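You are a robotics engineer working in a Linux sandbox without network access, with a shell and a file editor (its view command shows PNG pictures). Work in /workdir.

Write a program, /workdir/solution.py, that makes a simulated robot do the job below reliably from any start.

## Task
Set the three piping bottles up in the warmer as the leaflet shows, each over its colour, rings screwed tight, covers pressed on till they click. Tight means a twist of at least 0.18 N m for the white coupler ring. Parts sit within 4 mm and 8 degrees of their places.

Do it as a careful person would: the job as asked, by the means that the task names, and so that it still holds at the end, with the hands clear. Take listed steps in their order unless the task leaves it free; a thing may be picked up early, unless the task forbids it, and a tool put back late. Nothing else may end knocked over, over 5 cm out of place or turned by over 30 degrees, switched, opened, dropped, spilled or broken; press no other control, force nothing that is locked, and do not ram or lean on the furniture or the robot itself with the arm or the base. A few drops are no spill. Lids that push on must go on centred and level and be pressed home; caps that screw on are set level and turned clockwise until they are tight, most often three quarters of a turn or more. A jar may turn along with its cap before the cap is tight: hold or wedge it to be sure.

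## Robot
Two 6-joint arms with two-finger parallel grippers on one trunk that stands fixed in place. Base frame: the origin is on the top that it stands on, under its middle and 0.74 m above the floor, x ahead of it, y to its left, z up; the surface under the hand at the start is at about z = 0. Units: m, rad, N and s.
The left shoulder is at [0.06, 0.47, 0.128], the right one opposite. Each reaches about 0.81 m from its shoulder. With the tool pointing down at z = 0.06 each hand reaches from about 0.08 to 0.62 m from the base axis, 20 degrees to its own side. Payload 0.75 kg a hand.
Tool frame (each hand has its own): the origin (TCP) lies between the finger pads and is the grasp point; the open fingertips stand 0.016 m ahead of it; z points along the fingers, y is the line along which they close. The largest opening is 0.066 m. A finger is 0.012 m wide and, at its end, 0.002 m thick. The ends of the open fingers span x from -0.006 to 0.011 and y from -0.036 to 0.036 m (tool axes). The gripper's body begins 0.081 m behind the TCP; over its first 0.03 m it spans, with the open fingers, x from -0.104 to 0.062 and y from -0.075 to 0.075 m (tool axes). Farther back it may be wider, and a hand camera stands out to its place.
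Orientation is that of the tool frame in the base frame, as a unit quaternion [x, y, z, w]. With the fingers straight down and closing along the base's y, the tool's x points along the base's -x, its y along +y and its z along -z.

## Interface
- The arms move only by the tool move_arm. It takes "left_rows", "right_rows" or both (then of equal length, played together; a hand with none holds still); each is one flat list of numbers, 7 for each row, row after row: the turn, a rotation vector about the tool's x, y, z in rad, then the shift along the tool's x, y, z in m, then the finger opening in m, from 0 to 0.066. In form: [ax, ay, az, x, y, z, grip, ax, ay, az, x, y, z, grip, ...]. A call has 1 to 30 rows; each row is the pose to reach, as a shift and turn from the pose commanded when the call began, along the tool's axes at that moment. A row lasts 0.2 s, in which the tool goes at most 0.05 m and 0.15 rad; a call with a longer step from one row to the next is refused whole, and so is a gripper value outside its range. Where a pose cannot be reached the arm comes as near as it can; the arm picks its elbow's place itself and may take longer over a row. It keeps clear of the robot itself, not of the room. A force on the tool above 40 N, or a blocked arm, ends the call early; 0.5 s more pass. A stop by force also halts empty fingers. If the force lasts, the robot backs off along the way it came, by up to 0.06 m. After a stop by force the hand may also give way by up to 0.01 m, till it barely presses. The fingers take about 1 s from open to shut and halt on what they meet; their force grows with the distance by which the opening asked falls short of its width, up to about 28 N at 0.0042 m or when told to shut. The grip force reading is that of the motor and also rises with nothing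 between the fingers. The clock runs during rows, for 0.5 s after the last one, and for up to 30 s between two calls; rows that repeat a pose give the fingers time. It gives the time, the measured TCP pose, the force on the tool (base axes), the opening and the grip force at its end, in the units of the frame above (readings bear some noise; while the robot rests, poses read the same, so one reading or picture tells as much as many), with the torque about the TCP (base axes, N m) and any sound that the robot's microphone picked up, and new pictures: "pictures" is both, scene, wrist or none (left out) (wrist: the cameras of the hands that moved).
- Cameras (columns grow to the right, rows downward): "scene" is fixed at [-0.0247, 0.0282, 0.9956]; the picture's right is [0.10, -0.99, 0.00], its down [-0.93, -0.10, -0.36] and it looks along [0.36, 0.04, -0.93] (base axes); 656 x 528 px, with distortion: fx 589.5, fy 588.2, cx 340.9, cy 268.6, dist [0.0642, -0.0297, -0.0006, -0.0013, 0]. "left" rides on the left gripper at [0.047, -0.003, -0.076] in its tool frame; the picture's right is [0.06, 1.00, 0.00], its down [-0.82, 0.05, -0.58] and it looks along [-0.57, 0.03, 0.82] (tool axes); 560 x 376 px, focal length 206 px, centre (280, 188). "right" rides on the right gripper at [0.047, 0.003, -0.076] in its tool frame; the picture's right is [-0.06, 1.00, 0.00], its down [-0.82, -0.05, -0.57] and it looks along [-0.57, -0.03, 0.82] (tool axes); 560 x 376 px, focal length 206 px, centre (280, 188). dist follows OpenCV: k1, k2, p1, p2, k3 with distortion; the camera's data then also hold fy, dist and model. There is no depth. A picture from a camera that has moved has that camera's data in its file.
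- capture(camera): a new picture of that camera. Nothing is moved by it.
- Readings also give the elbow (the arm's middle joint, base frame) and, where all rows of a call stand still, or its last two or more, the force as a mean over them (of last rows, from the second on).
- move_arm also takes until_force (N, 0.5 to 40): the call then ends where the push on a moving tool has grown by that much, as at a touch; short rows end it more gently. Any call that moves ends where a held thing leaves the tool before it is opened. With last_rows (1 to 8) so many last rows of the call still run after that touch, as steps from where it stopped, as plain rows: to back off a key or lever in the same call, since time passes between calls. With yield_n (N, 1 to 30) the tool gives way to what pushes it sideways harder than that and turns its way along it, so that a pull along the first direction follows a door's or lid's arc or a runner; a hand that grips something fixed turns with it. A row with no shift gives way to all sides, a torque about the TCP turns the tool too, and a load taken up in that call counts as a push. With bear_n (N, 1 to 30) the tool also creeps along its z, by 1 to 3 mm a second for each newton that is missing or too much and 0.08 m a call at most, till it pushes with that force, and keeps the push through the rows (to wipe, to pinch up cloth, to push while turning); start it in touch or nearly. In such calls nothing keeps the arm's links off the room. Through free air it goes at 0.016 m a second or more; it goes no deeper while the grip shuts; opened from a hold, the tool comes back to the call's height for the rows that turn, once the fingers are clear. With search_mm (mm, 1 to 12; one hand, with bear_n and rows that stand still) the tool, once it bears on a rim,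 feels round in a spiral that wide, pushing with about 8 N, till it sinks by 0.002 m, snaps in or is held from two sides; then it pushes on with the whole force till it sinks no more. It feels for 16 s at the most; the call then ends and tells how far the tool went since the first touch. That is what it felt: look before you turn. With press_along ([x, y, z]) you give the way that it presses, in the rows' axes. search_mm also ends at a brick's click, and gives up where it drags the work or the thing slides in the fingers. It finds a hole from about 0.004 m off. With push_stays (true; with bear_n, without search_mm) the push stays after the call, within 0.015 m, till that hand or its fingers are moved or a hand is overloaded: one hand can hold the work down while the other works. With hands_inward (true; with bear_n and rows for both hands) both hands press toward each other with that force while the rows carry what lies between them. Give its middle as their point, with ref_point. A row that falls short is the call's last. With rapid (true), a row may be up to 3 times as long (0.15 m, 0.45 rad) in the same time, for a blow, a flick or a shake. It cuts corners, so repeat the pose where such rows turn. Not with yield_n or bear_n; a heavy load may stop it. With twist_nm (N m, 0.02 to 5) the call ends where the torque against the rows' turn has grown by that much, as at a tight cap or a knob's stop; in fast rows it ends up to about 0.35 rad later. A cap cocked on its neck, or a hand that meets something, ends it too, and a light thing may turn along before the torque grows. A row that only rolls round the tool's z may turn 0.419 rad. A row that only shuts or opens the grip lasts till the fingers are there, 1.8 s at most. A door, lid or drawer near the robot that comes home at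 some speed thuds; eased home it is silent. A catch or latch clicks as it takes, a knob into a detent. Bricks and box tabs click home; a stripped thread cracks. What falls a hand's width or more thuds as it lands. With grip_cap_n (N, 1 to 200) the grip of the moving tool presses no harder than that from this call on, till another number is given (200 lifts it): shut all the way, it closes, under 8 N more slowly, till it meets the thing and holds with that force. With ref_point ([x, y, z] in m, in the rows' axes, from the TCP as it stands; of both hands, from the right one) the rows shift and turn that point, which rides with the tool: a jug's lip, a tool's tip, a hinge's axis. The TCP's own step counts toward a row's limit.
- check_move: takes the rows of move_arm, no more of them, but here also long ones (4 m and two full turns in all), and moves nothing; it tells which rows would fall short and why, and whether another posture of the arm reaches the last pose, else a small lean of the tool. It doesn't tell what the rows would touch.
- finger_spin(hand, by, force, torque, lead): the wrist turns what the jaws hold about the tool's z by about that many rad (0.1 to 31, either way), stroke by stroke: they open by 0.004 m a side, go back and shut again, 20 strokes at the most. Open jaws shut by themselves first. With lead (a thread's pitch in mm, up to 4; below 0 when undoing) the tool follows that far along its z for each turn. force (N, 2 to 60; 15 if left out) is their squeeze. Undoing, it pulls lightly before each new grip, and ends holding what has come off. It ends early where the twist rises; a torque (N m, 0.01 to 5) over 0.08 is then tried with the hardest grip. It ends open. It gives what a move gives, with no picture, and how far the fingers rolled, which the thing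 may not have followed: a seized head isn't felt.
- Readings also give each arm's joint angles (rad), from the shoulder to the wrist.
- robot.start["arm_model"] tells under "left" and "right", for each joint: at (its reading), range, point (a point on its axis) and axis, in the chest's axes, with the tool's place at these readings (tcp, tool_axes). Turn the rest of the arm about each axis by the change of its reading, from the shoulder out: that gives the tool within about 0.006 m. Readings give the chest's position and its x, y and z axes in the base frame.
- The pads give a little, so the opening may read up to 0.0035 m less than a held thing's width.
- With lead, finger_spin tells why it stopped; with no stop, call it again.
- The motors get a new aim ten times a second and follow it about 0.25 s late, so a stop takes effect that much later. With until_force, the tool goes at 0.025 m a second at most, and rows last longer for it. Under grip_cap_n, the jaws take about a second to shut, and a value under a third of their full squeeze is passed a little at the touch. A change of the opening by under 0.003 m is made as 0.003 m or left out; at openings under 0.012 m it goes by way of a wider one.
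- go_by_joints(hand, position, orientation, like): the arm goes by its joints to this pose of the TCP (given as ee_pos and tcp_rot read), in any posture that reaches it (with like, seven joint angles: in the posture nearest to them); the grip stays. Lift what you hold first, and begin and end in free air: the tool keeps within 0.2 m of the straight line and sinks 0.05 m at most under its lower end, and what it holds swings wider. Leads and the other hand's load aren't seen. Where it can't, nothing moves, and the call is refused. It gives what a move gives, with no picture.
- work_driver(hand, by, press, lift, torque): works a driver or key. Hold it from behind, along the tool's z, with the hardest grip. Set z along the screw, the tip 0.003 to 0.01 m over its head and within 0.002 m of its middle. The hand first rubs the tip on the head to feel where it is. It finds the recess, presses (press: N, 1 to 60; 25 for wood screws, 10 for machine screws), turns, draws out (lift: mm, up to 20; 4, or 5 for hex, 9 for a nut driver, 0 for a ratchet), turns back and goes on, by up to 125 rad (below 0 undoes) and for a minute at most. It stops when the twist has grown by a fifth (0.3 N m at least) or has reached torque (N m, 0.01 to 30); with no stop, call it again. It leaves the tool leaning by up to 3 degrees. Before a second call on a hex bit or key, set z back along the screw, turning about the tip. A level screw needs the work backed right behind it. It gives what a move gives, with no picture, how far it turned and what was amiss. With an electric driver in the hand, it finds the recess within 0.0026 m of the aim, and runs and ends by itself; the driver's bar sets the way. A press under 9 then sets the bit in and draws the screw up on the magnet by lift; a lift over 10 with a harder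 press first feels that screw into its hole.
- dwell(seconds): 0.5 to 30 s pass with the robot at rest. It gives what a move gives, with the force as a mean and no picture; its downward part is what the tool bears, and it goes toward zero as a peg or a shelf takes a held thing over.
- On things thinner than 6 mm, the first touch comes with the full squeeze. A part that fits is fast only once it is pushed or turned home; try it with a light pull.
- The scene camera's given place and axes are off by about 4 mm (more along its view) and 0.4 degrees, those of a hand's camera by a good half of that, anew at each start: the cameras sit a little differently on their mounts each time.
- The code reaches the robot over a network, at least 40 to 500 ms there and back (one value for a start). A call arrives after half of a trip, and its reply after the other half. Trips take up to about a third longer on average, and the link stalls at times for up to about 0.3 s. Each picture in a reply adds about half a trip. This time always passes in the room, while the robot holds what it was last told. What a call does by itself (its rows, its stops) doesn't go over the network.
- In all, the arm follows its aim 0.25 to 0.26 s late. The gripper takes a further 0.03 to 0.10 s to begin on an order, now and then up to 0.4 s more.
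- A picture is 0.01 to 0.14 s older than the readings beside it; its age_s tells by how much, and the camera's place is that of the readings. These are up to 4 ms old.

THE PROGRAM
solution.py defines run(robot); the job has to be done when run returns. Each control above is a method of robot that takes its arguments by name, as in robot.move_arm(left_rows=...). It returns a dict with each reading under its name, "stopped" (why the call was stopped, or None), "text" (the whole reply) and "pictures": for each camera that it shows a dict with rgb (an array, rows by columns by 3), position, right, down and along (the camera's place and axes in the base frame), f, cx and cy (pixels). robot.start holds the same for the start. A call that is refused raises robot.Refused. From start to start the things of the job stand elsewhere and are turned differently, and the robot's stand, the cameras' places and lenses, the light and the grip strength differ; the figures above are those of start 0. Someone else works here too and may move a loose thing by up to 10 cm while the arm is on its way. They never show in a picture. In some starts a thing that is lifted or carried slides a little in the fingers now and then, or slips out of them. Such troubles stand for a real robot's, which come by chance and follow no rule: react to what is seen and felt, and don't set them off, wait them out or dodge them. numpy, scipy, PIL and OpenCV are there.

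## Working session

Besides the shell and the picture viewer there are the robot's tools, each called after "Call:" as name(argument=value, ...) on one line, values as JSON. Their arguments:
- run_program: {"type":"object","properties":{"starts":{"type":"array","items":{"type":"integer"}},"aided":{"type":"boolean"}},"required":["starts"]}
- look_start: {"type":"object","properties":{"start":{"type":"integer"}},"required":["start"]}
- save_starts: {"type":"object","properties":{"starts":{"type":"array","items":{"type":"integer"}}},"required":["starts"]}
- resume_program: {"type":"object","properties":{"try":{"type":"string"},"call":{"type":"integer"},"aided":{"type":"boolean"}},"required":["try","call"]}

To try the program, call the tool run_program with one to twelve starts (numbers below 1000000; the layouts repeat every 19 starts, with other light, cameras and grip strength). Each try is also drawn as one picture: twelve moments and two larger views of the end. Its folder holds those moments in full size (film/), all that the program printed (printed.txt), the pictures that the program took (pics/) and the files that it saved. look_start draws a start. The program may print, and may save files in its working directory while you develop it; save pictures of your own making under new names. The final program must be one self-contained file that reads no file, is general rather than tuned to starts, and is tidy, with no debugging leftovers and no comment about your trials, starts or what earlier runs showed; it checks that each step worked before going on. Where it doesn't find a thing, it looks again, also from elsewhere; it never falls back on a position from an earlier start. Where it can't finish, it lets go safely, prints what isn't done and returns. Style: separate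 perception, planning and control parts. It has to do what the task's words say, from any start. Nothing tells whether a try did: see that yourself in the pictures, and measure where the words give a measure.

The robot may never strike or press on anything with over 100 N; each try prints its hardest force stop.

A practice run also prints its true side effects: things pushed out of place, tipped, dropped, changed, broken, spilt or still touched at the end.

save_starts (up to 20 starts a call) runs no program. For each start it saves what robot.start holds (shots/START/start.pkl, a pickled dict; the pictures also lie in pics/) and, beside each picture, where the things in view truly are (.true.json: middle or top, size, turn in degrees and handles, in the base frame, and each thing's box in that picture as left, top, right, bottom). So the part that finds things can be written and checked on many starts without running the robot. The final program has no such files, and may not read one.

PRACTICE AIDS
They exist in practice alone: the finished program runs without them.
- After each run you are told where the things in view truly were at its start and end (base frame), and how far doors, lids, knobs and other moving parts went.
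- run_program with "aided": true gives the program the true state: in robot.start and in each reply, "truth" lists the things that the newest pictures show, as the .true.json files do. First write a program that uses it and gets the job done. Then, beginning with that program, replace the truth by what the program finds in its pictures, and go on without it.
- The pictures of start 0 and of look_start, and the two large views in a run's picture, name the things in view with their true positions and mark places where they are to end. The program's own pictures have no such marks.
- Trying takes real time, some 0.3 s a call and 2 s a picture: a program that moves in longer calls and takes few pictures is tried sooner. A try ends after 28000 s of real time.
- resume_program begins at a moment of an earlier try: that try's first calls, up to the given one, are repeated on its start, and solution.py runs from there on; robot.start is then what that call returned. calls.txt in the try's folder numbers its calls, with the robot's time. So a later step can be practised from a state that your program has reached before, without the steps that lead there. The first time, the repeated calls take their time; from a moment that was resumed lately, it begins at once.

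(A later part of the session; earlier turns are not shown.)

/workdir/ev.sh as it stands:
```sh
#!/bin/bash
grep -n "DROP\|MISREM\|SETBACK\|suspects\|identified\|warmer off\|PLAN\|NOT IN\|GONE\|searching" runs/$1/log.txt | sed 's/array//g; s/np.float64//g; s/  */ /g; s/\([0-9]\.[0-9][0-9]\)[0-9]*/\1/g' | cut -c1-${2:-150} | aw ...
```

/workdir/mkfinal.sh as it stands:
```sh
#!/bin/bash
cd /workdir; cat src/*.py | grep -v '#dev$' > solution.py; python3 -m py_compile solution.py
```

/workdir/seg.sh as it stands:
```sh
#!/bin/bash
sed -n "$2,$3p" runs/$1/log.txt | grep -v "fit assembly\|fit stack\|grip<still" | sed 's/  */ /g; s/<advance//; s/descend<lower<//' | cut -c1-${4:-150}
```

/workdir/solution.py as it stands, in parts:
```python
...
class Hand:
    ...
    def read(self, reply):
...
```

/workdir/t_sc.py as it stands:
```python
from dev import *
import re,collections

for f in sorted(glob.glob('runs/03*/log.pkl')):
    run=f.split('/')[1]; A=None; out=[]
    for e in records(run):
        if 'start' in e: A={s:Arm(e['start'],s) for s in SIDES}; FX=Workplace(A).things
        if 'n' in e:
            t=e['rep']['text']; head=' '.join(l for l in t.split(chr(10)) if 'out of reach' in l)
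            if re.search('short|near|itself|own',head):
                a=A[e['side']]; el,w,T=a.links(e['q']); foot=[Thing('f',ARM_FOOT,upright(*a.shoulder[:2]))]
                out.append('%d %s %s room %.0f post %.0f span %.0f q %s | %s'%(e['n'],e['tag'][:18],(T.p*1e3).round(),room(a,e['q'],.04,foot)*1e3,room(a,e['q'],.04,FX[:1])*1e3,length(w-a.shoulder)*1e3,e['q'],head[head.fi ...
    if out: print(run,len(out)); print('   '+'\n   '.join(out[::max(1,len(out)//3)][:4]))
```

```bash
cd /workdir; cat dig.py | head -30; python3 dig.py 032 2>&1 | cut -c1-200 | head -50; python3 t_sc.py | grep -A3 032_ | cut -c1-220
```

```text
import glob,re,sys,collections,numpy as np
for f in sorted(glob.glob(f'runs/{sys.argv[1]}*/log.txt')):
    last='';ev=[];F=[];end='';n=collections.Counter();ring=[]
    for l in open(f):
        if l[:1].isdigit():
            last=l.split()[0]; m=re.search(r'F \[(.*?)\]',l); v=np.array(eval(m.group(1)))
            if 'press<advance' not in l: F.append((round(float(np.linalg.norm(v))),last,l.split()[1].split('<')[1] if '<' in l.split()[1] else ''))
            rest=l.split('gap')[1].split('|')[0].split(None,1)
            if len(rest)>1 and rest[1].strip() and 'snap' not in rest[1] and 'twist' not in rest[1] and 'torque' not in rest[1]: ev.append(f'{last}:{rest[1].strip()[:90]}')
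        elif l.startswith('END'): end=' '.join(w[:5] for w in l.split())
        elif re.search('SETBACK|NOT |GONE|RIM|searching|warmer off|slot None|SLID',l):
            t=l.strip()[:70]; t='staging' if 'slot None' in l else t; n[t]+=1
            if n[t]<4: ev.append(f'{last}:{t}')
        elif 'fit held far' in l:
            v=[float(x) for x in re.findall(r'-?\d+\.\d*',l)]
            if np.linalg.norm(v[1:4])>3.5 or np.linalg.norm(v[4:7])>6: ev.append(f'{last}:far {v[0]} {np.linalg.norm(v[1:4]):.0f}mm {np.linalg.norm(v[4:7]):.0f}deg')
    print(f.split('/')[1],end,'F',sorted(F)[-2:],'\n    ','; '.join(ev))
032_start1008 END 0 cpu 115.5 rss 226 F [(13, '241', 'close_in'), (28, '37', 'lower')] 
     37:MET A RIM; 39:far 0.41 6mm 6deg; 40:far 0.58 4mm 6deg; 41:far 0.74 5mm 4deg; 115:far 0.7 2mm 7deg; 301:MET A RIM; 353:staging; 355:staging
032_start1009 END 0 cpu 108.6 rss 226 F [(12, '97', 'lower'), (13, '261', 'lower')] 
     49:far 0.67 4mm 1deg; 95:far 0.84 4mm 5deg; 96:far 0.83 5mm 6deg; 101:staging; 108:far 0.69 3mm 8deg; 109:far 0.94 3mm 8deg; 236:staging; 331:staging
032_start1010 END 0 cpu 121.0 rss 225 F [(16, '186', 'lower'), (17, '190', 'lower')] 
     114:MET A RIM; 186:MET A RIM; 190:far 0.94 2mm 11deg; 190:MET A RIM; 192:far 0.96 1mm 9deg; 193:far 0.97 1mm 9deg; 357:staging
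032_start1011 END 0 cpu 96.92 rss 226 F [(12, '223', 'approach'), (12, '283', 'lower')] 
     124:far 0.82 5mm 0deg
032_start1012 END 0 cpu 139.7 rss 226 F [(15, '221', 'screw'), (15, '224', 'screw')] 
     64:stopped in row 5 (right hand): the held thing left the tool; the commanded pose is now the; 64:SETBACK the right arm was stopped: stopped in row 5 (right hand): the ; 86:staging; 106:far 0.76 
032_start1013 END 0 cpu 95.88 rss 225 F [(13, '87', 'approach'), (15, '24', 'calibrate_arms')] 
     289:MET A RIM
032_start1014 END 0 cpu 107.7 rss 226 F [(15, '360', 'lower'), (15, '370', 'lower')] 
     82:far 0.8 1mm 7deg; 97:far 0.72 3mm 11deg; 112:far 0.77 2mm 9deg; 112:MET A RIM; 337:staging; 343:far 0.86 4mm 3deg; 350:searching; score was 0.44; 360:MET A RIM; 365:MET A RIM
032_start1040 END 0 cpu 113.3 rss 226 F [(12, '97', 'lower'), (13, '284', 'approach')] 
     73:searching; score was 0.47; 339:staging; 362:MET A RIM
```

```bash
cd /workdir && n=$(grep -n "^32 " runs/032_start1008/log.txt | cut -d: -f1); ./seg.sh 032_start1008 $n $((n+48)) 140; ./ev.sh 032_start1012 130 | sed -n 3,22p
```

```text
32 glide<rise<pick_up l t=115 [140.6 164.3 122.1] F [-0.2, -1.0, -4.9] Tz 0.02 gap 0.0395 | bottle [136 162 100] y126.0 t0
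 fit held near 0.66 n=223 [0.2 0.2 1.4] [ 0.1 0.1 -0. ]
 hold vs plan [ 0. 0.3 -1.5] [0. 0.5 0. ]
33 go<approach<carry l t=118 [287.9 90.1 133.3] F [0.2, -0.7, 0.6] Tz -0.05 gap 0.0395 | bottle [282 87 111] y133.0 t0
 fit held near 0.63 n=224 [-0.1 0.3 0. ] [0.1 0.1 0. ]
34 insert l t=120 [288.2 90.6 125. ] F [0.2, 1.0, -0.9] Tz 0.02 gap 0.0395 | bottle [283 88 104] y133.0 t0
 fit held near 0.65 n=225 [ 0. -0. -0.] [0.1 0.1 0. ]
 at 0.047 [-1.6 0.4 -2.7] [ 0.2 0.5 -0. ]
35 insert l t=122 [291. 91.2 119.9] F [0.2, -0.3, 1.9] Tz 0.02 gap 0.0395 | bottle [285 88 100] y134.0 t0
 fit held near 0.65 n=224 [ 0.1 -0.1 -0.1] [0. 0.1 0. ]
 at 0.038 [1.3 0. 1.9] [0.2 0. 0.4]
36 insert l t=124 [288.4 90.7 104.4] F [-0.1, 1.0, 1.3] Tz -0.02 gap 0.0395 | bottle [283 88 84] y133.0 t1
 fit held near 0.66 n=226 [ 0. -0.1 -0.1] [0. 0. 0.]
 at 0.024 [-0.7 0.2 -0.3] [-0.1 0.2 0.1]
37 insert l t=127 [290.5 88.3 96.5] F [-2.5, 5.4, 27.2] Tz -0.01 gap 0.0395 | bottle [285 86 60] y133.0 t1
 fit held near 0.34 n=220 [-0.5 0.5 0.6] [ 0. 0.1 -0. ]
 fit held far 0.41 n=219 [ 0.5 -0.4 3. ] [ 3.3 3.2 -0. ]
 at -0.0015 [ 2.1 -3.9 16.9] [-1.6 -0.7 -0.1]
 MET A RIM
38 glide<rise<insert l t=128 [291. 89.4 107.8] F [0.6, -0.7, -5.4] Tz -0.01 gap 0.0395 
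39 insert l t=130 [289.4 90.4 127.5] F [1.1, -1.3, -4.5] Tz -0.01 gap 0.0395 | bottle [283 87 92] y134.0 t2
 fit held near 0.30 n=220 [-0.6 0.6 0.3] [ 0.1 0.1 -0. ]
 fit held far TAKEN 0.41 n=211 [-0.3 0.1 -6.4] [-4. -3.9 -0. ]
 at 0.047 [ 3.4 -5.4 -6.5] [-4.2 -4. 0.2]
40 insert l t=132 [289.8 89.8 125.3] F [-2.8, 4.3, 0.9] Tz 0.0 gap 0.0395 | bottle [282 90 90] y133.0 t7
 fit held near 0.42 n=215 [ 0.1 0. -1. ] [ 0.1 0.1 -0. ]
 fit held far TAKEN 0.58 n=222 [-0.4 0.5 -4.2] [ 4.3 4.1 -0. ]
 at 0.038 [-5. 5.2 -3.3] [ 3.8 4.2 -0.2]
41 insert l t=133 [291.3 88.7 132.8] F [3.7, -6.4, -1.1] Tz 0.01 gap 0.0395 | bottle [285 86 98] y133.0 t3
 fit held near 0.52 n=224 [ 0.1 -0.1 0.3] [ 0. 0. -0.]
 fit held far TAKEN 0.74 n=228 [ 0.6 -0.6 -4.7] [2.7 2.6 0. ]
 at 0.038 [-1.2 0.4 -0.6] [ 2.4 2.2 -0. ]
42 insert l t=135 [288.6 91.2 134.4] F [1.6, -3.9, -1.7] Tz 0.01 gap 0.0395 | bottle [284 87 99] y133.0 t1
 fit held near 0.76 n=227 [ 0. 0. -0.1] [0. 0. 0.]
 at 0.038 [-0.7 -0.1 0.6] [ 0.4 0.2 -0.3]
43 insert l t=137 [287.2 91.6 118. ] F [0.3, -2.0, 1.6] Tz 0.0 gap 0.0395 | bottle [283 88 82] y133.0 t1
 fit held near 0.71 n=226 [ 0.1 -0.2 -0.2] [-0. -0. -0.]
 fit held far 0.75 n=223 [ 0.1 -0. 0.1] [-0.5 -0.4 0. ]
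 at 0.024 [-1.1 0.5 -2.3] [-0.2 -0.1 -0.2]
128:PLAN green bottle [440.5 -89.7 45.9] right slot 1 cost 0.9 lean 24
146:SETBACK the right arm was stopped: stopped in row 5 (right hand): the held thing left the tool; the commanded pose is now the 
159: suspects bottle (([ 403., -151., 2.]), 4.0) (([ 384., -129., 0.]), 0.75)
163: identified ('green bottle', ([ 409.8, -160.3, 25.2]), (89.81)) 0.68
164:PLAN nudge green bottle [ 409.8 -160.3 25.2] right [43.2 12.7 -0. ]
172: identified ('green bottle', ([ 438.4, -149.4, 21.4]), (91.05)) 0.84
173:PLAN green bottle [ 438.4 -149.4 21.4] right slot None cost 2.5 lean 46
197:PLAN green bottle [141. -30. 46.] left slot 1 cost 0.1 lean -0
260:PLAN tip [ 301.1 -348.8 20.5] right slot 2 cost 0.1 lean 12
309:PLAN tip [113.6 40.3 20.6] left slot 0 cost 0.1 lean -12
312: searching; score was 0.02
313:SETBACK the tip is no longer where it was 
327: suspects tip (([120., -32., 0.]), 2.01) (([346., 139., 46.]), 0.91) (([388., -19., 46.]), 0.63) (([271., 176., 46.]), 0.53) (
331: identified ('tip', ([121.8, -32.2, 21.5]), (0.01)) 0.79
332:PLAN tip [121.8 -32.2 21.5] left slot 0 cost 0.0 lean -0
385:PLAN tip [ 87.1 -83.7 20.6] right slot 1 cost 0.4 lean 24
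434:PLAN ring [ 219.6 -286.8 6.9] right slot 2 cost 0.2 lean 12
547:PLAN ring [ 480.4 -297.7 7.2] right slot 1 cost 0.3 lean 24
664:PLAN ring [ 300. -192.5 7. ] right slot None cost 0.9 lean 0
689:PLAN ring [141. -30. 8.] left slot 0 cost 0.0 lean -0
```

```bash
cd /workdir && ./mkfinal.sh && wc -l solution.py && grep -n "#dev\|trace\|truth" solution.py | head; awk 'length>120' solution.py | wc -l; python -c "import ast;ast.parse(open('solution.py').read())"; md5sum solution.py; grep -n "open(\|np.load\|pickle\|imread\|imwrite" solution.py
```

```text
2507 solution.py
1112:def traces(picture, kind, colour, things):
1135:    marks = [mark for picture in pictures for mark in traces(picture, kind, colour, things)]
0
0357e1a4ded37025d368045d53989184  solution.py
```

```bash
cd /workdir && sed -n 1,330p solution.py
```

```text
"""Sets three piping bottles up in their warmer: bottles, then tips, then rings, then covers.

Perception fits the outlines of known shapes to the pictures, and calibrates the arms on the warmer.
Planning picks an arm, a grasp and a route with room around them. Control carries that out, guided
by the hand cameras, and checks each step by sight, opening, twist or sound.
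"""
import contextlib
import copy
import functools
import itertools
from dataclasses import dataclass

import cv2
import numpy as np
from scipy.spatial.transform import Rotation

# ----------------------------------------------------------------------------
# Geometry
# ----------------------------------------------------------------------------
X, Y, Z = np.eye(3)
TOOL_DOWN = np.diag([-1.0, 1.0, -1.0])


def unit(v):
    v = np.asarray(v, float)
    return v / np.maximum(np.linalg.norm(v, axis=-1, keepdims=True), 1e-12)


def length(v):
    return float(np.linalg.norm(v))


def wrap(angle, period=2 * np.pi):
    return (angle + period / 2) % period - period / 2


def rotation(vector):
    return cv2.Rodrigues(np.asarray(vector, float))[0]


def rotation_vector(matrix):
    return Rotation.from_matrix(matrix).as_rotvec()


def turn_between(a, b):
    """The least rotation that takes direction a to direction b."""
    axis = np.cross(a, b)
    return rotation(unit(axis) * np.arctan2(length(axis), np.dot(a, b)))


def heading(angle):
    return np.array([np.cos(angle), np.sin(angle), 0.0])


def tool_axes(yaw, pitch=0.0, roll=0.0):
    """Fingers down, the camera facing `yaw`; pitch leans them forward, roll to the left."""
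    return rotation(Z * yaw) @ rotation(X * roll) @ rotation(-Y * pitch) @ TOOL_DOWN


@dataclass(frozen=True)
class Pose:
    R: np.ndarray
    p: np.ndarray

    def __matmul__(self, other):
        return Pose(self.R @ other.R, self.R @ other.p + self.p)

    def __call__(self, points):
        return np.asarray(points, float) @ self.R.T + self.p

    @property
    def inverse(self):
        return Pose(self.R.T, -self.R.T @ self.p)

    @property
    def yaw(self):
        return float(np.arctan2(self.R[1, 0], self.R[0, 0]))

    def shifted(self, offset):
        return Pose(self.R, self.p + offset)

    def turned(self, vector, about=None):
        turn = rotation(vector)
        about = self.p if about is None else about
        return Pose(turn @ self.R, about + turn @ (self.p - about))

    def toward(self, other, share):
        turn = rotation_vector(other.R @ self.R.T)
        return Pose(rotation(turn * share) @ self.R, self.p + (other.p - self.p) * share)

    def gap_to(self, other):
        return length(other.p - self.p), length(rotation_vector(other.R @ self.R.T))


UNMOVED = Pose(np.eye(3), np.zeros(3))


def upright(x, y, z=0.0, yaw=0.0):
    return Pose(rotation(Z * yaw), np.array([x, y, z], float))


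def resting(shape, place, yaw, tilt):
    """The pose of a shape that rests with its middle over a place, its axis tilted toward `yaw`."""
    axes = rotation(Z * yaw) @ rotation(Y * tilt)
    return Pose(axes, place - heading(yaw) * np.sin(tilt) * shape.height / 2 - Z * (shape.hull @ axes[2]).min())


def plumb(pose):
    """Whether a pose's axis is about vertical, either way up."""
    return abs(pose.R[2, 2]) > 0.7


class Arm:
    """Kinematics of one arm. Its angles count about +z and +y of the arm stretched upward."""

    JOINTS = [0, 1, 3, 4, 5, 6]

    def __init__(self, start, side):
        model = start["arm_model"][side]
        at, points, axes, limits = (np.array(model[key], float)[self.JOINTS]
                                    for key in ("at", "point", "axis", "range"))
        mirror = np.sign(axes[0, 2])
        self.signs = np.array([mirror, 1, 1, mirror, 1, mirror])
        self.limits = np.sort(limits * self.signs[:, None], axis=1)
        self.shoulder = points[1] + start["chest position"]
        upper = points[2] - points[1]
        self.upper = length(upper)
        self.crank = np.arccos(upper[2] / self.upper) * np.sign(
            upper @ heading(at[0] * mirror)) - at[1]
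        self.fore = length(points[4] - points[2])
        self.hand = length(model["tcp"] - points[4])

    def angles(self, reading):
        return np.array(reading, float)[self.JOINTS] * self.signs

    def links(self, q):
        """Elbow, wrist and the tool's pose."""
        out, slope = heading(q[0]), q[1] + q[2]
        elbow = self.shoulder + self.upper * (
            out * np.sin(q[1] + self.crank) + Z * np.cos(q[1] + self.crank))
        wrist = elbow + self.fore * (out * np.sin(slope) + Z * np.cos(slope))
        axes = (rotation(Z * q[0]) @ rotation(Y * slope) @ rotation(Z * q[3])
                @ rotation(Y * q[4]) @ rotation(Z * q[5]))
        return elbow, wrist, Pose(axes, wrist + self.hand * axes[:, 2])

    def pose(self, q):
        return self.links(q)[2]

    def twists(self, q, point):
        """How a point that rides with the tool shifts and turns for each joint, a column each."""
        elbow, wrist, tool = self.links(q)
        across, fore = heading(q[0] + np.pi / 2), unit(wrist - elbow)
        axes = np.array([Z, across, across, fore, rotation(fore * q[3]) @ across, tool.R[:, 2]])
        pivots = np.array([self.shoulder, self.shoulder, elbow, wrist, wrist, wrist])
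        return np.hstack([np.cross(axes, point - pivots), axes]).T

    def solve(self, pose, spare=0.004):
        """The angles for a tool pose, elbow up and wrist bent down; None if out of reach."""
        v = pose.p - self.hand * pose.R[:, 2] - self.shoulder
        span = length(v)
        if not 0.17 < span < self.upper + self.fore - spare:
            return None
        swing = np.arctan2(v[1], v[0])
        bend = np.arccos((span ** 2 - self.upper ** 2 - self.fore ** 2)
                         / (2 * self.upper * self.fore))
        lean = np.arccos(v[2] / span) - np.arctan2(
            self.fore * np.sin(bend), self.upper + self.fore * np.cos(bend))
        rest = rotation(-Y * (lean + bend)) @ rotation(-Z * swing) @ pose.R
        q = np.array([swing, lean - self.crank, bend + self.crank,
                      np.arctan2(rest[1, 2], rest[0, 2]), np.arccos(np.clip(rest[2, 2], -1, 1)),
                      np.arctan2(rest[2, 1], -rest[2, 0])])
        inside = (q > self.limits[:, 0] + 0.03) & (q < self.limits[:, 1] - 0.03)
        return q if inside.all() and q[4] > 0.15 else None


# ----------------------------------------------------------------------------
# Shapes of the things and of the fingers
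# ----------------------------------------------------------------------------
# What a colour does across an edge, going outward: lightness, blueness, greenness.
ANY = (0.0, 0.0, 0.0)
OFF_DARK = (1.0, 0.0, 0.0)
OFF_LIGHT = (-1.0, 0.0, 0.0)
OFF_WHITE = (-0.7, -0.7, 0.0)
OFF_STEEL = (0.0, -1.0, 0.0)
OFF_BLACK = (0.85, -0.5, 0.0)


def edge(points, tangents, outward, change):
    """Outline samples, one to a row: point, tangent, outward direction, colour change."""
    points = np.atleast_2d(points)
    return np.hstack([np.broadcast_to(np.asarray(part, float), points.shape)
                      for part in (points, tangents, outward, change)])


def straight_edge(a, b, outward, change, spacing, trim=0.0):
    a, b = np.asarray(a, float), np.asarray(b, float)
    span = length(b - a)
    count = max(2, int((span - 2 * trim) / spacing))
    shares = (trim + (np.arange(count) + 0.5) / count * (span - 2 * trim)) / span
    return edge(a + shares[:, None] * (b - a), unit(b - a), outward, change)


def circle(centre, radius, change, spacing):
    turn = np.linspace(0, 2 * np.pi, max(12, int(2 * np.pi * radius / spacing)), endpoint=False)
    out = np.c_[np.cos(turn), np.sin(turn), 0 * turn]
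    return edge(centre + out * radius, np.cross(Z, out), out, change)


def box_distance(points, centre, half):
    over = np.abs(points - centre) - half
    return np.linalg.norm(np.maximum(over, 0), axis=-1) + np.minimum(over.max(-1), 0)


def box_corners(centre, half):
    return np.array(list(itertools.product((-1, 1), repeat=3))) * half + centre


def box_outline(eye, centre, half, rounding, change, spacing, creases=False):
    """The silhouette of a box with rounded edges, with the creases of its top if asked."""
    centre, core = np.asarray(centre, float), np.asarray(half) - rounding
    axes, parts = np.eye(3), []
    for along, (i, j) in enumerate(((1, 2), (0, 2), (0, 1))):
        for si, sj in itertools.product((-1, 1), repeat=2):
            corner = centre + si * core[i] * axes[i] + sj * core[j] * axes[j]
            sight = eye - corner
            facing = int(si * sight[i] > rounding) + int(sj * sight[j] > rounding)
            if facing == 0 or (facing == 2 and not (creases and along != 2)):
                continue
            side = unit(np.cross(axes[along], sight))
            side *= np.sign(side @ (si * axes[i] + sj * axes[j])) or 1
            middle, reach = corner + rounding * side, core[along] * axes[along]
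            parts.append(straight_edge(middle - reach, middle + reach, side,
                                       change if facing == 1 else ANY, spacing, spacing / 2))
    return parts


@dataclass(frozen=True)
class Turned:
    """A body of revolution about z, given by (radius, height) pairs from its foot up."""
    profile: tuple
    rims: tuple
    flanks: tuple
    bore: tuple = (0.0, 0.0, 0.0)
    spacing: float = 0.0015

    @property
    def height(self):
        return self.profile[-1][1]

    @property
    def radius(self):
        return max(r for r, _ in self.profile)

    def hull(self):
        ring = np.exp(2j * np.pi * np.arange(16) / 16)
        return np.array([(r * c.real, r * c.imag, z) for r, z in self.profile for c in ring])

    def distance(self, points):
        r, z = np.hypot(points[..., 0], points[..., 1]), points[..., 2]
        radii, heights = np.array(self.profile).T
        side = r - np.interp(z, heights, radii)
        end = np.maximum(heights[0] - z, z - heights[-1])
        return np.hypot(np.maximum(side, 0), np.maximum(end, 0)) + np.minimum(np.maximum(side, end), 0)

    def hides(self, points):
        radius, low, high = self.bore
        hollow = ((np.hypot(points[..., 0], points[..., 1]) < radius + 2e-4)
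                  & (points[..., 2] > low) & (points[..., 2] < high))
        return (self.distance(points) < -2e-4) & ~hollow

    def outline(self, eye):
        parts = [circle(Z * z, r, change, self.spacing) for r, z, change in self.rims]
        for (r0, z0), (r1, z1), change in self.flanks:
            grazing = (r0 + (r1 - r0) / (z1 - z0) * (eye[2] - z0)) / np.hypot(eye[0], eye[1])
            if abs(grazing) < 0.95:
                for sign in (-1, 1):
                    out = heading(np.arctan2(eye[1], eye[0]) + sign * np.arccos(grazing))
                    parts.append(straight_edge(out * r0 + Z * z0, out * r1 + Z * z1, out,
                                               change, self.spacing))
        return np.vstack(parts)


RING = Turned(profile=((0.0185, 0.0), (0.0185, 0.016)),
              rims=((0.0185, 0.016, OFF_LIGHT), (0.0098, 0.016, OFF_DARK),
                    (0.0185, 0.0, OFF_WHITE), (0.0135, 0.0, OFF_DARK)),
              flanks=(((0.0185, 0.0), (0.0185, 0.016), OFF_WHITE),),
              bore=(0.0098, -1.0, 1.0))
TIP = Turned(profile=((0.009, 0.0), (0.009, 0.006), (0.0127, 0.006), (0.0127, 0.0075),
                      (0.0093, 0.0075), (0.0093, 0.018), (0.0067, 0.018), (0.0024, 0.041)),
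             rims=((0.0127, 0.0075, OFF_STEEL), (0.0093, 0.018, OFF_STEEL), (0.0024, 0.041, OFF_STEEL),
                   (0.009, 0.001, ANY)),
             flanks=(((0.0067, 0.018), (0.0024, 0.041), ANY), ((0.0093, 0.0075), (0.0093, 0.018), ANY),
                     ((0.009, 0.001), (0.009, 0.006), ANY)),
             spacing=0.001)
COVER = Turned(profile=((0.0098, 0.0), (0.0098, 0.022), (0.0078, 0.026)),
               rims=((0.0098, 0.0, OFF_BLACK), (0.0078, 0.026, OFF_BLACK)),
               flanks=(((0.0098, 0.0), (0.0098, 0.022), OFF_BLACK),
                       ((0.0098, 0.022), (0.0078, 0.026), OFF_BLACK)),
               spacing=0.001)
NECK = Turned(profile=((0.0129, 0.073), (0.0129, 0.092)),
              rims=((0.0129, 0.092, OFF_WHITE), (0.0098, 0.092, OFF_DARK),
                    (0.0129, 0.073, ANY), (0.0098, 0.073, ANY)),
              flanks=(((0.0129, 0.075), (0.0129, 0.092), ANY),),
              bore=(0.0098, 0.0, 1.0))


class BottleShape:
    """A square bottle with rounded edges and a round neck."""
    centre, half, rounding = np.array([0, 0, 0.0365]), np.array([0.02, 0.02, 0.0365]), 0.005
    height, radius = NECK.height, 0.026
    hull = np.vstack([box_corners(centre, half - (0.003, 0.003, 0)), box_corners(centre, half - (0.003, 0, 0.003)),
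                      box_corners(centre, half - (0, 0.003, 0.003)), NECK.hull])

    def distance(self, points):
        body = box_distance(points, self.centre, self.half - self.rounding) - self.rounding
        return np.minimum(body, NECK.distance(points))

    def hides(self, points):
        body = box_distance(points, self.centre, self.half - self.rounding) - self.rounding
        return (body < -3e-4) | NECK.hides(points)

    def outline(self, eye):
        return np.vstack(box_outline(eye, self.centre, self.half, self.rounding, ANY, 0.002)
                         + [NECK.outline(eye)])


class WarmerShape:
    """A box with three square sockets along x; the colour labels are on its -y side."""
    centre, half = np.array([0, 0, 0.023]), np.array([0.12, 0.042, 0.023])
```

Call:
run_program(starts=[2000,2001,2002,2003,2004,2005,2006,2007])

```text
start 2000: the program ran to its end; ended at 1047 s after 410 calls; force stops 0; side effects: none; picture: runs/033_start2000/film.png
truly, at the start (base frame, m): melt warmer middle [0.322, 0.076, 0.023], turned -74.0 degrees; orange piping bottle middle [0.196, 0.153, 0.046], turned -47.0 degrees; steel piping tip middle [0.084, -0.082, 0.021], turned 156.0 degrees; green piping bottle middle [0.436, -0.087, 0.046], turned 88.0 degrees; steel piping tip middle [0.297, -0.347, 0.021], turned 2.0 degrees; purple piping bottle middle [0.193, 0.264, 0.046], turned -153.0 degrees; steel piping tip middle [0.11, 0.04, 0.021], turned 0.0 degrees; white coupler ring middle [0.217, -0.285, 0.008], turned -97.0 degrees; black tip cover middle [0.082, 0.09, 0.01], turned 152.0 degrees; white coupler ring middle [0.296, -0.191, 0.008], turned -54.0 degrees; black tip cover middle [0.157, -0.143, 0.01], turned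 -116.0 degrees; white coupler ring middle [0.475, -0.297, 0.008], turned 15.0 degrees; black tip cover middle [0.129, -0.264, 0.01], turned -81.0 degrees; nozzle block middle [0.36, -0.21, 0.007], turned -90.0 degrees; leaflet middle [0.629, 0.189, 0.133], turned -90.0 degrees
truly, at the end (base frame, m): melt warmer middle [0.322, 0.076, 0.023], turned -74.0 degrees; orange piping bottle middle [0.301, 0.148, 0.06], turned -76.0 degrees; steel piping tip middle [0.301, 0.148, 0.119], turned 93.0 degrees; green piping bottle middle [0.322, 0.076, 0.06], turned 103.0 degrees; purple piping bottle middle [0.342, 0.004, 0.06], turned -165.0 degrees; steel piping tip middle [0.322, 0.076, 0.119], turned -78.0 degrees; white coupler ring middle [0.301, 0.148, 0.102], turned -63.0 degrees; black tip cover middle [0.301, 0.148, 0.132], turned 42.0 degrees; white coupler ring middle [0.342, 0.004, 0.102], turned -20.0 degrees; black tip cover middle [0.342, 0.004, 0.132], turned -44.0 degrees; white coupler ring middle [0.322, 0.076, 0.102], turned 63.0 degrees; black tip cover middle [0.322, 0.076, 0.132], turned 45.0 degrees
All three bottles are set up.

start 2001: the program ran to its end; ended at 945 s after 385 calls; force stops 0; side effects: none; picture: runs/033_start2001/film.png
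truly, at the start (base frame, m): melt warmer middle [0.401, 0.149, 0.023], turned 173.0 degrees; orange piping bottle middle [0.259, 0.473, 0.046], turned 20.0 degrees; steel piping tip middle [0.252, -0.095, 0.021], turned 83.0 degrees; green piping bottle middle [0.234, 0.324, 0.046], turned 27.0 degrees; steel piping tip middle [0.22, 0.106, 0.021], turned 37.0 degrees; purple piping bottle middle [0.21, 0.188, 0.046], turned -37.0 degrees; steel piping tip middle [0.319, -0.367, 0.021], turned -129.0 degrees; white coupler ring middle [0.509, -0.141, 0.008], turned 65.0 degrees; black tip cover middle [0.219, 0.043, 0.01], turned 164.0 degrees; white coupler ring middle [0.333, 0.018, 0.008], turned 121.0 degrees; black tip cover middle [0.334, -0.095, 0.01], turned -56.0 degrees; white coupler ring middle [0.17, -0.009, 0.008], turned -159.0 degrees; black tip cover middle [0.258, -0.289, 0.01], turned 36.0 degrees; nozzle block middle [0.41, -0.16, 0.007], turned -90.0 degrees; leaflet middle [0.713, 0.13, 0.133], turned -90.0 degrees
truly, at the end (base frame, m): melt warmer middle [0.401, 0.149, 0.023], turned 173.0 degrees; orange piping bottle middle [0.475, 0.138, 0.06], turned -8.0 degrees; green piping bottle middle [0.401, 0.148, 0.06], turned 80.0 degrees; purple piping bottle middle [0.327, 0.158, 0.06], turned -9.0 degrees; steel piping tip middle [0.327, 0.158, 0.119], turned 164.0 degrees; white coupler ring middle [0.327, 0.158, 0.102], turned -8.0 degrees; black tip cover middle [0.475, 0.138, 0.132], turned 63.0 degrees; white coupler ring middle [0.401, 0.148, 0.102], turned 123.0 degrees; black tip cover middle [0.327, 0.158, 0.132], turned -141.0 degrees; white coupler ring middle [0.475, 0.138, 0.102], turned -142.0 degrees; black tip cover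 middle [0.401, 0.149, 0.132], turned -88.0 degrees
All three bottles are set up.

start 2002: the program ran to its end; ended at 863 s after 370 calls; force stops 0; side effects: none; picture: runs/033_start2002/film.png
truly, at the start (base frame, m): melt warmer middle [0.263, 0.192, 0.023], turned -171.0 degrees; orange piping bottle middle [0.383, 0.373, 0.046], turned -164.0 degrees; steel piping tip middle [0.252, -0.168, 0.021], turned 46.0 degrees; green piping bottle middle [0.273, -0.013, 0.046], turned -136.0 degrees; steel piping tip middle [0.245, -0.222, 0.021], turned -59.0 degrees; purple piping bottle middle [0.139, 0.051, 0.046], turned -20.0 degrees; steel piping tip middle [0.308, -0.191, 0.021], turned -24.0 degrees; white coupler ring middle [0.569, -0.176, 0.008], turned -172.0 degrees; black tip cover middle [0.363, 0.029, 0.01], turned -39.0 degrees; white coupler ring middle [0.226, 0.076, 0.008], turned -102.0 degrees; black tip cover middle [0.224, -0.277, 0.01], turned -58.0 degrees; white coupler ring middle [0.176, -0.145, 0.008], turned 71.0 degrees; black tip cover middle [0.458, -0.275, 0.01], turned 112.0 degrees; nozzle block middle [0.41, -0.16, 0.007], turned -90.0 degrees; leaflet middle [0.566, 0.181, 0.133], turned -88.0 degrees
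truly, at the end (base frame, m): melt warmer middle [0.263, 0.191, 0.023], turned -171.0 degrees; orange piping bottle middle [0.337, 0.202, 0.06], turned -173.0 degrees; steel piping tip middle [0.263, 0.192, 0.119], turned 57.0 degrees; green piping bottle middle [0.263, 0.191, 0.06], turned -174.0 degrees; steel piping tip middle [0.337, 0.203, 0.119], turned -54.0 degrees; purple piping bottle middle [0.189, 0.18, 0.06], turned 6.0 degrees; steel piping tip middle [0.189, 0.181, 0.119], turned 3.0 degrees; white coupler ring middle [0.189, 0.18, 0.102], turned -156.0 degrees; black tip cover middle [0.337, 0.203, 0.132], turned 25.0 degrees; white coupler ring middle [0.263, 0.191, 0.102], turned -71.0 degrees; black tip cover middle [0.263, 0.192, 0.132], turned -91.0 degrees; white coupler ring middle [0.337, 0.202, 0.102], turned 119.0 degrees; black tip cover middle [0.189, 0.181, 0.132], turned -60.0 degrees
All three bottles are set up.

start 2003: the program ran to its end; ended at 936 s after 406 calls; force stops 0; side effects: none; picture: runs/033_start2003/film.png
truly, at the start (base frame, m): melt warmer middle [0.149, 0.151, 0.023], turned 159.0 degrees; orange piping bottle middle [0.216, 0.366, 0.046], turned 33.0 degrees; steel piping tip middle [0.194, -0.068, 0.021], turned 26.0 degrees; green piping bottle middle [0.027, 0.286, 0.046], turned -51.0 degrees; steel piping tip middle [0.335, 0.096, 0.021], turned -167.0 degrees; purple piping bottle middle [0.362, 0.037, 0.046], turned -127.0 degrees; steel piping tip middle [0.305, -0.072, 0.021], turned 148.0 degrees; white coupler ring middle [0.317, -0.377, 0.008], turned -23.0 degrees; black tip cover middle [0.399, -0.13, 0.01], turned 178.0 degrees; white coupler ring middle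 [0.169, -0.345, 0.008], turned -67.0 degrees; black tip cover middle [0.285, 0.032, 0.01], turned 146.0 degrees; white coupler ring middle [0.181, -0.261, 0.008], turned 151.0 degrees; black tip cover middle [0.171, -0.118, 0.01], turned -20.0 degrees; nozzle block middle [0.31, -0.21, 0.007], turned -90.0 degrees; leaflet middle [0.554, -0.06, 0.133], turned -93.0 degrees
truly, at the end (base frame, m): melt warmer middle [0.149, 0.151, 0.023], turned 159.0 degrees; orange piping bottle middle [0.22, 0.124, 0.06], turned -23.0 degrees; steel piping tip middle [0.079, 0.177, 0.119], turned 7.0 degrees; green piping bottle middle [0.149, 0.151, 0.06], turned 69.0 degrees; steel piping tip middle [0.22, 0.125, 0.119], turned 175.0 degrees; purple piping bottle middle [0.079, 0.177, 0.06], turned 157.0 degrees; steel piping tip middle [0.149, 0.151, 0.119], turned 136.0 degrees; white coupler ring middle [0.149, 0.151, 0.102], turned -49.0 degrees; black tip cover middle [0.079, 0.177, 0.132], turned -73.0 degrees; white coupler ring middle [0.22, 0.124, 0.102], turned 127.0 degrees; black tip cover middle [0.149, 0.151, 0.132], turned 91.0 degrees; white coupler ring middle [0.079, 0.177, 0.102], turned 123.0 degrees; black tip cover middle [0.22, 0.125, 0.132], turned -62.0 degrees
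All three bottles are set up.

start 2004: the program ran to its end; ended at 888 s after 373 calls; force stops 0; side effects: none; picture: runs/033_start2004/film.png
truly, at the start (base frame, m): melt warmer middle [0.225, 0.015, 0.023], turned 4.0 degrees; orange piping bottle middle [0.327, 0.478, 0.046], turned -23.0 degrees; steel piping tip middle [0.357, 0.16, 0.021], turned -148.0 degrees; green piping bottle middle [0.177, 0.197, 0.046], turned 79.0 degrees; steel piping tip middle [0.261, -0.296, 0.021], turned 109.0 degrees; purple piping bottle middle [0.167, 0.306, 0.046], turned -94.0 degrees; steel piping tip middle [0.347, -0.252, 0.021], turned -97.0 degrees; white coupler ring middle [0.242, 0.137, 0.008], turned 125.0 degrees; black tip cover middle [0.31, -0.145, 0.01], turned 24.0 degrees; white coupler ring middle [0.44, 0.017, 0.008], turned 91.0 degrees; black tip cover middle [0.235, -0.154, 0.01], turned -154.0 degrees; white coupler ring middle [0.183, -0.102, 0.008], turned 173.0 degrees; black tip cover middle [0.143, -0.156, 0.01], turned 3.0 degrees; nozzle block middle [0.41, -0.16, 0.007], turned -90.0 degrees; leaflet middle [0.593, -0.032, 0.133], turned -86.0 degrees
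truly, at the end (base frame, m): melt warmer middle [0.225, 0.015, 0.023], turned 4.0 degrees; orange piping bottle middle [0.15, 0.011, 0.06], turned 1.0 degrees; steel piping tip middle [0.3, 0.02, 0.119], turned 85.0 degrees; green piping bottle middle [0.226, 0.015, 0.06], turned 92.0 degrees; steel piping tip middle [0.226, 0.015, 0.119], turned 136.0 degrees; purple piping bottle middle [0.3, 0.02, 0.06], turned 1.0 degrees; white coupler ring middle [0.3, 0.02, 0.102], turned 51.0 degrees; black tip cover middle [0.3, 0.02, 0.132], turned -42.0 degrees; white coupler ring middle [0.15, 0.011, 0.102], turned 94.0 degrees; black tip cover middle [0.226, 0.015, 0.132], turned -71.0 degrees; white coupler ring middle [0.226, 0.015, 0.102], turned -139.0 degrees; black tip cover middle [0.15, 0.011, 0.132], turned -80.0 degrees
All three bottles are set up.

start 2005: the program ran to its end; ended at 1139 s after 434 calls; force stops 0; side effects: none; picture: runs/033_start2005/film.png
truly, at the start (base frame, m): melt warmer middle [0.427, 0.062, 0.023], turned 144.0 degrees; orange piping bottle middle [0.267, 0.36, 0.046], turned 157.0 degrees; steel piping tip middle [0.205, 0.002, 0.021], turned -178.0 degrees; green piping bottle middle [0.425, 0.218, 0.046], turned -19.0 degrees; steel piping tip middle [0.121, -0.024, 0.021], turned -32.0 degrees; purple piping bottle middle [0.209, 0.095, 0.046], turned -166.0 degrees; steel piping tip middle [0.192, -0.145, 0.021], turned -95.0 degrees; white coupler ring middle [0.422, -0.096, 0.008], turned 95.0 degrees; black tip cover middle [0.312, -0.121, 0.01], turned -178.0 degrees; white coupler ring middle [0.542, -0.248, 0.008], turned 26.0 degrees; black tip cover middle [0.3, -0.26, 0.01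], turned -26.0 degrees; white coupler ring middle [0.178, -0.216, 0.008], turned 31.0 degrees; black tip cover middle [0.277, -0.36, 0.01], turned 119.0 degrees; nozzle block middle [0.41, -0.21, 0.007], turned -90.0 degrees; leaflet middle [0.682, 0.04, 0.133], turned -93.0 degrees
truly, at the end (base frame, m): melt warmer middle [0.427, 0.062, 0.023], turned 144.0 degrees; orange piping bottle middle [0.488, 0.017, 0.06], turned -126.0 degrees; steel piping tip middle [0.366, 0.106, 0.119], turned -152.0 degrees; green piping bottle middle [0.426, 0.062, 0.06], turned -37.0 degrees; steel piping tip middle [0.427, 0.061, 0.119], turned 0.0 degrees; purple piping bottle middle [0.366, 0.106, 0.06], turned -128.0 degrees; steel piping tip middle [0.487, 0.017, 0.119], turned -63.0 degrees; white coupler ring middle [0.488, 0.017, 0.102], turned 69.0 degrees; black tip cover middle [0.487, 0.017, 0.132], turned -150.0 degrees; white coupler ring middle [0.426, 0.062, 0.102], turned 73.0 degrees; black tip cover middle [0.366, 0.106, 0.132], turned -164.0 degrees; white coupler ring middle [0.366, 0.106, 0.102], turned -72.0 degrees; black tip cover middle [0.427, 0.061, 0.132], turned -105.0 degrees
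All three bottles are set up.

start 2006: the program ran to its end; ended at 940 s after 392 calls; force stops 0; side effects: none; picture: runs/033_start2006/film.png
truly, at the start (base frame, m): melt warmer middle [0.315, 0.093, 0.023], turned -91.0 degrees; orange piping bottle middle [0.455, 0.233, 0.046], turned -134.0 degrees; steel piping tip middle [0.343, 0.255, 0.021], turned 166.0 degrees; green piping bottle middle [0.368, 0.383, 0.046], turned -164.0 degrees; steel piping tip middle [0.508, -0.243, 0.021], turned -68.0 degrees; purple piping bottle middle [0.183, 0.103, 0.046], turned 167.0 degrees; steel piping tip middle [0.248, -0.212, 0.021], turned 81.0 degrees; white coupler ring middle [0.417, 0.055, 0.008], turned -77.0 degrees; black tip cover middle [0.208, -0.15, 0.01], turned 164.0 degrees; white coupler ring middle [0.5, -0.169, 0.008], turned 124.0 degrees; black tip cover middle [0.204, 0.04, 0.01], turned -100.0 degrees; white coupler ring middle [0.249, -0.3, 0.008], turned 86.0 degrees; black tip cover middle [0.302, -0.101, 0.01], turned 25.0 degrees; nozzle block middle [0.41, -0.16, 0.007], turned -90.0 degrees; leaflet middle [0.642, 0.223, 0.133], turned -101.0 degrees
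truly, at the end (base frame, m): melt warmer middle [0.315, 0.093, 0.023], turned -91.0 degrees; orange piping bottle middle [0.316, 0.168, 0.06], turned 177.0 degrees; steel piping tip middle [0.317, 0.168, 0.119], turned 58.0 degrees; green piping bottle middle [0.315, 0.093, 0.06], turned 86.0 degrees; steel piping tip middle [0.315, 0.092, 0.119], turned -42.0 degrees; purple piping bottle middle [0.314, 0.018, 0.06], turned 177.0 degrees; white coupler ring middle [0.316, 0.168, 0.102], turned -136.0 degrees; black tip cover middle [0.315, 0.092, 0.132], turned -91.0 degrees; white coupler ring middle [0.315, 0.093, 0.102], turned 128.0 degrees; black tip cover middle [0.314, 0.018, 0.132], turned 168.0 degrees; white coupler ring middle [0.314, 0.018, 0.102], turned 162.0 degrees; black tip cover middle [0.317, 0.168, 0.132], turned 46.0 degrees
All three bottles are set up.

start 2007: the program ran to its end; ended at 1022 s after 431 calls; force stops 0; side effects: none; picture: runs/033_start2007/film.png
truly, at the start (base frame, m): melt warmer middle [0.217, 0.243, 0.023], turned 23.0 degrees; orange piping bottle middle [0.242, 0.481, 0.046], turned 34.0 degrees; steel piping tip middle [0.15, 0.092, 0.021], turned 176.0 degrees; green piping bottle middle [0.406, 0.22, 0.046], turned -91.0 degrees; steel piping tip middle [0.085, -0.218, 0.021], turned 99.0 degrees; purple piping bottle middle [0.316, 0.43, 0.046], turned -5.0 degrees; steel piping tip middle [0.133, -0.252, 0.021], turned -161.0 degrees; white coupler ring middle [0.127, -0.073, 0.008], turned 170.0 degrees; black tip cover middle [0.246, -0.06, 0.01], turned -172.0 degrees; white coupler ring middle [0.442, -0.313, 0.008], turned 55.0 degrees; black tip cover middle [0.264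, 0.024, 0.01], turned -153.0 degrees; white coupler ring middle [0.447, -0.134, 0.008], turned 53.0 degrees; black tip cover middle [0.319, 0.023, 0.01], turned 147.0 degrees; nozzle block middle [0.36, -0.21, 0.007], turned -90.0 degrees; leaflet middle [0.61, 0.141, 0.133], turned -101.0 degrees
truly, at the end (base frame, m): melt warmer middle [0.217, 0.243, 0.023], turned 23.0 degrees; orange piping bottle middle [0.148, 0.214, 0.06], turned -159.0 degrees; steel piping tip middle [0.217, 0.243, 0.119], turned -169.0 degrees; green piping bottle middle [0.217, 0.243, 0.06], turned -69.0 degrees; steel piping tip middle [0.286, 0.272, 0.119], turned 100.0 degrees; purple piping bottle middle [0.286, 0.272, 0.06], turned -70.0 degrees; steel piping tip middle [0.148, 0.214, 0.119], turned -161.0 degrees; white coupler ring middle [0.217, 0.243, 0.102], turned -158.0 degrees; black tip cover middle [0.286, 0.272, 0.132], turned 17.0 degrees; white coupler ring middle [0.148, 0.214, 0.102], turned 11.0 degrees; black tip cover middle [0.217, 0.243, 0.132], turned -165.0 degrees; white coupler ring middle [0.286, 0.272, 0.102], turned -167.0 degrees; black tip cover middle [0.148, 0.214, 0.132], turned -165.0 degrees
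Setback: the fingers did not take the tip
All three bottles are set up.
```

View /workdir/runs/033_start2006/film.png

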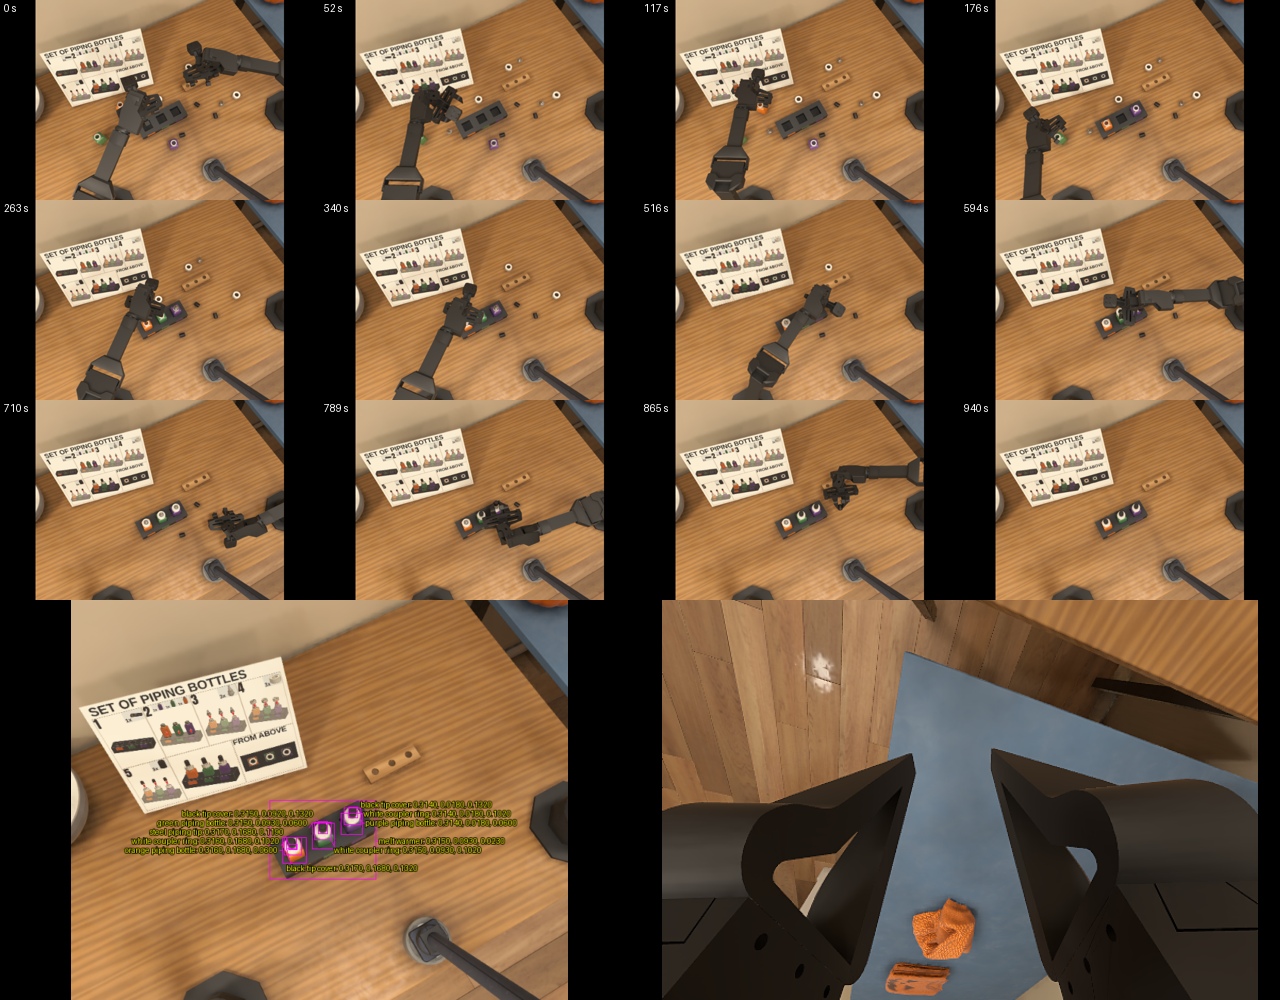

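```bash
cd /workdir && md5sum solution.py && cat runs/033_start2007/printed.txt && grep -c -i "click" runs/033_start200*/calls.txt; sed -n 1,5p runs/033_start2007/calls.txt | cut -c1-300
```

```text
0357e1a4ded37025d368045d53989184  solution.py
Setback: the fingers did not take the tip
All three bottles are set up.
runs/033_start2000/calls.txt:0
runs/033_start2001/calls.txt:0
runs/033_start2002/calls.txt:0
runs/033_start2003/calls.txt:0
runs/033_start2004/calls.txt:0
runs/033_start2005/calls.txt:0
runs/033_start2006/calls.txt:0
runs/033_start2007/calls.txt:0
1 0.9 s move_arm
2 2.0 s move_arm
3 3.0 s move_arm
4 4.2 s move_arm
5 8.2 s move_arm
```

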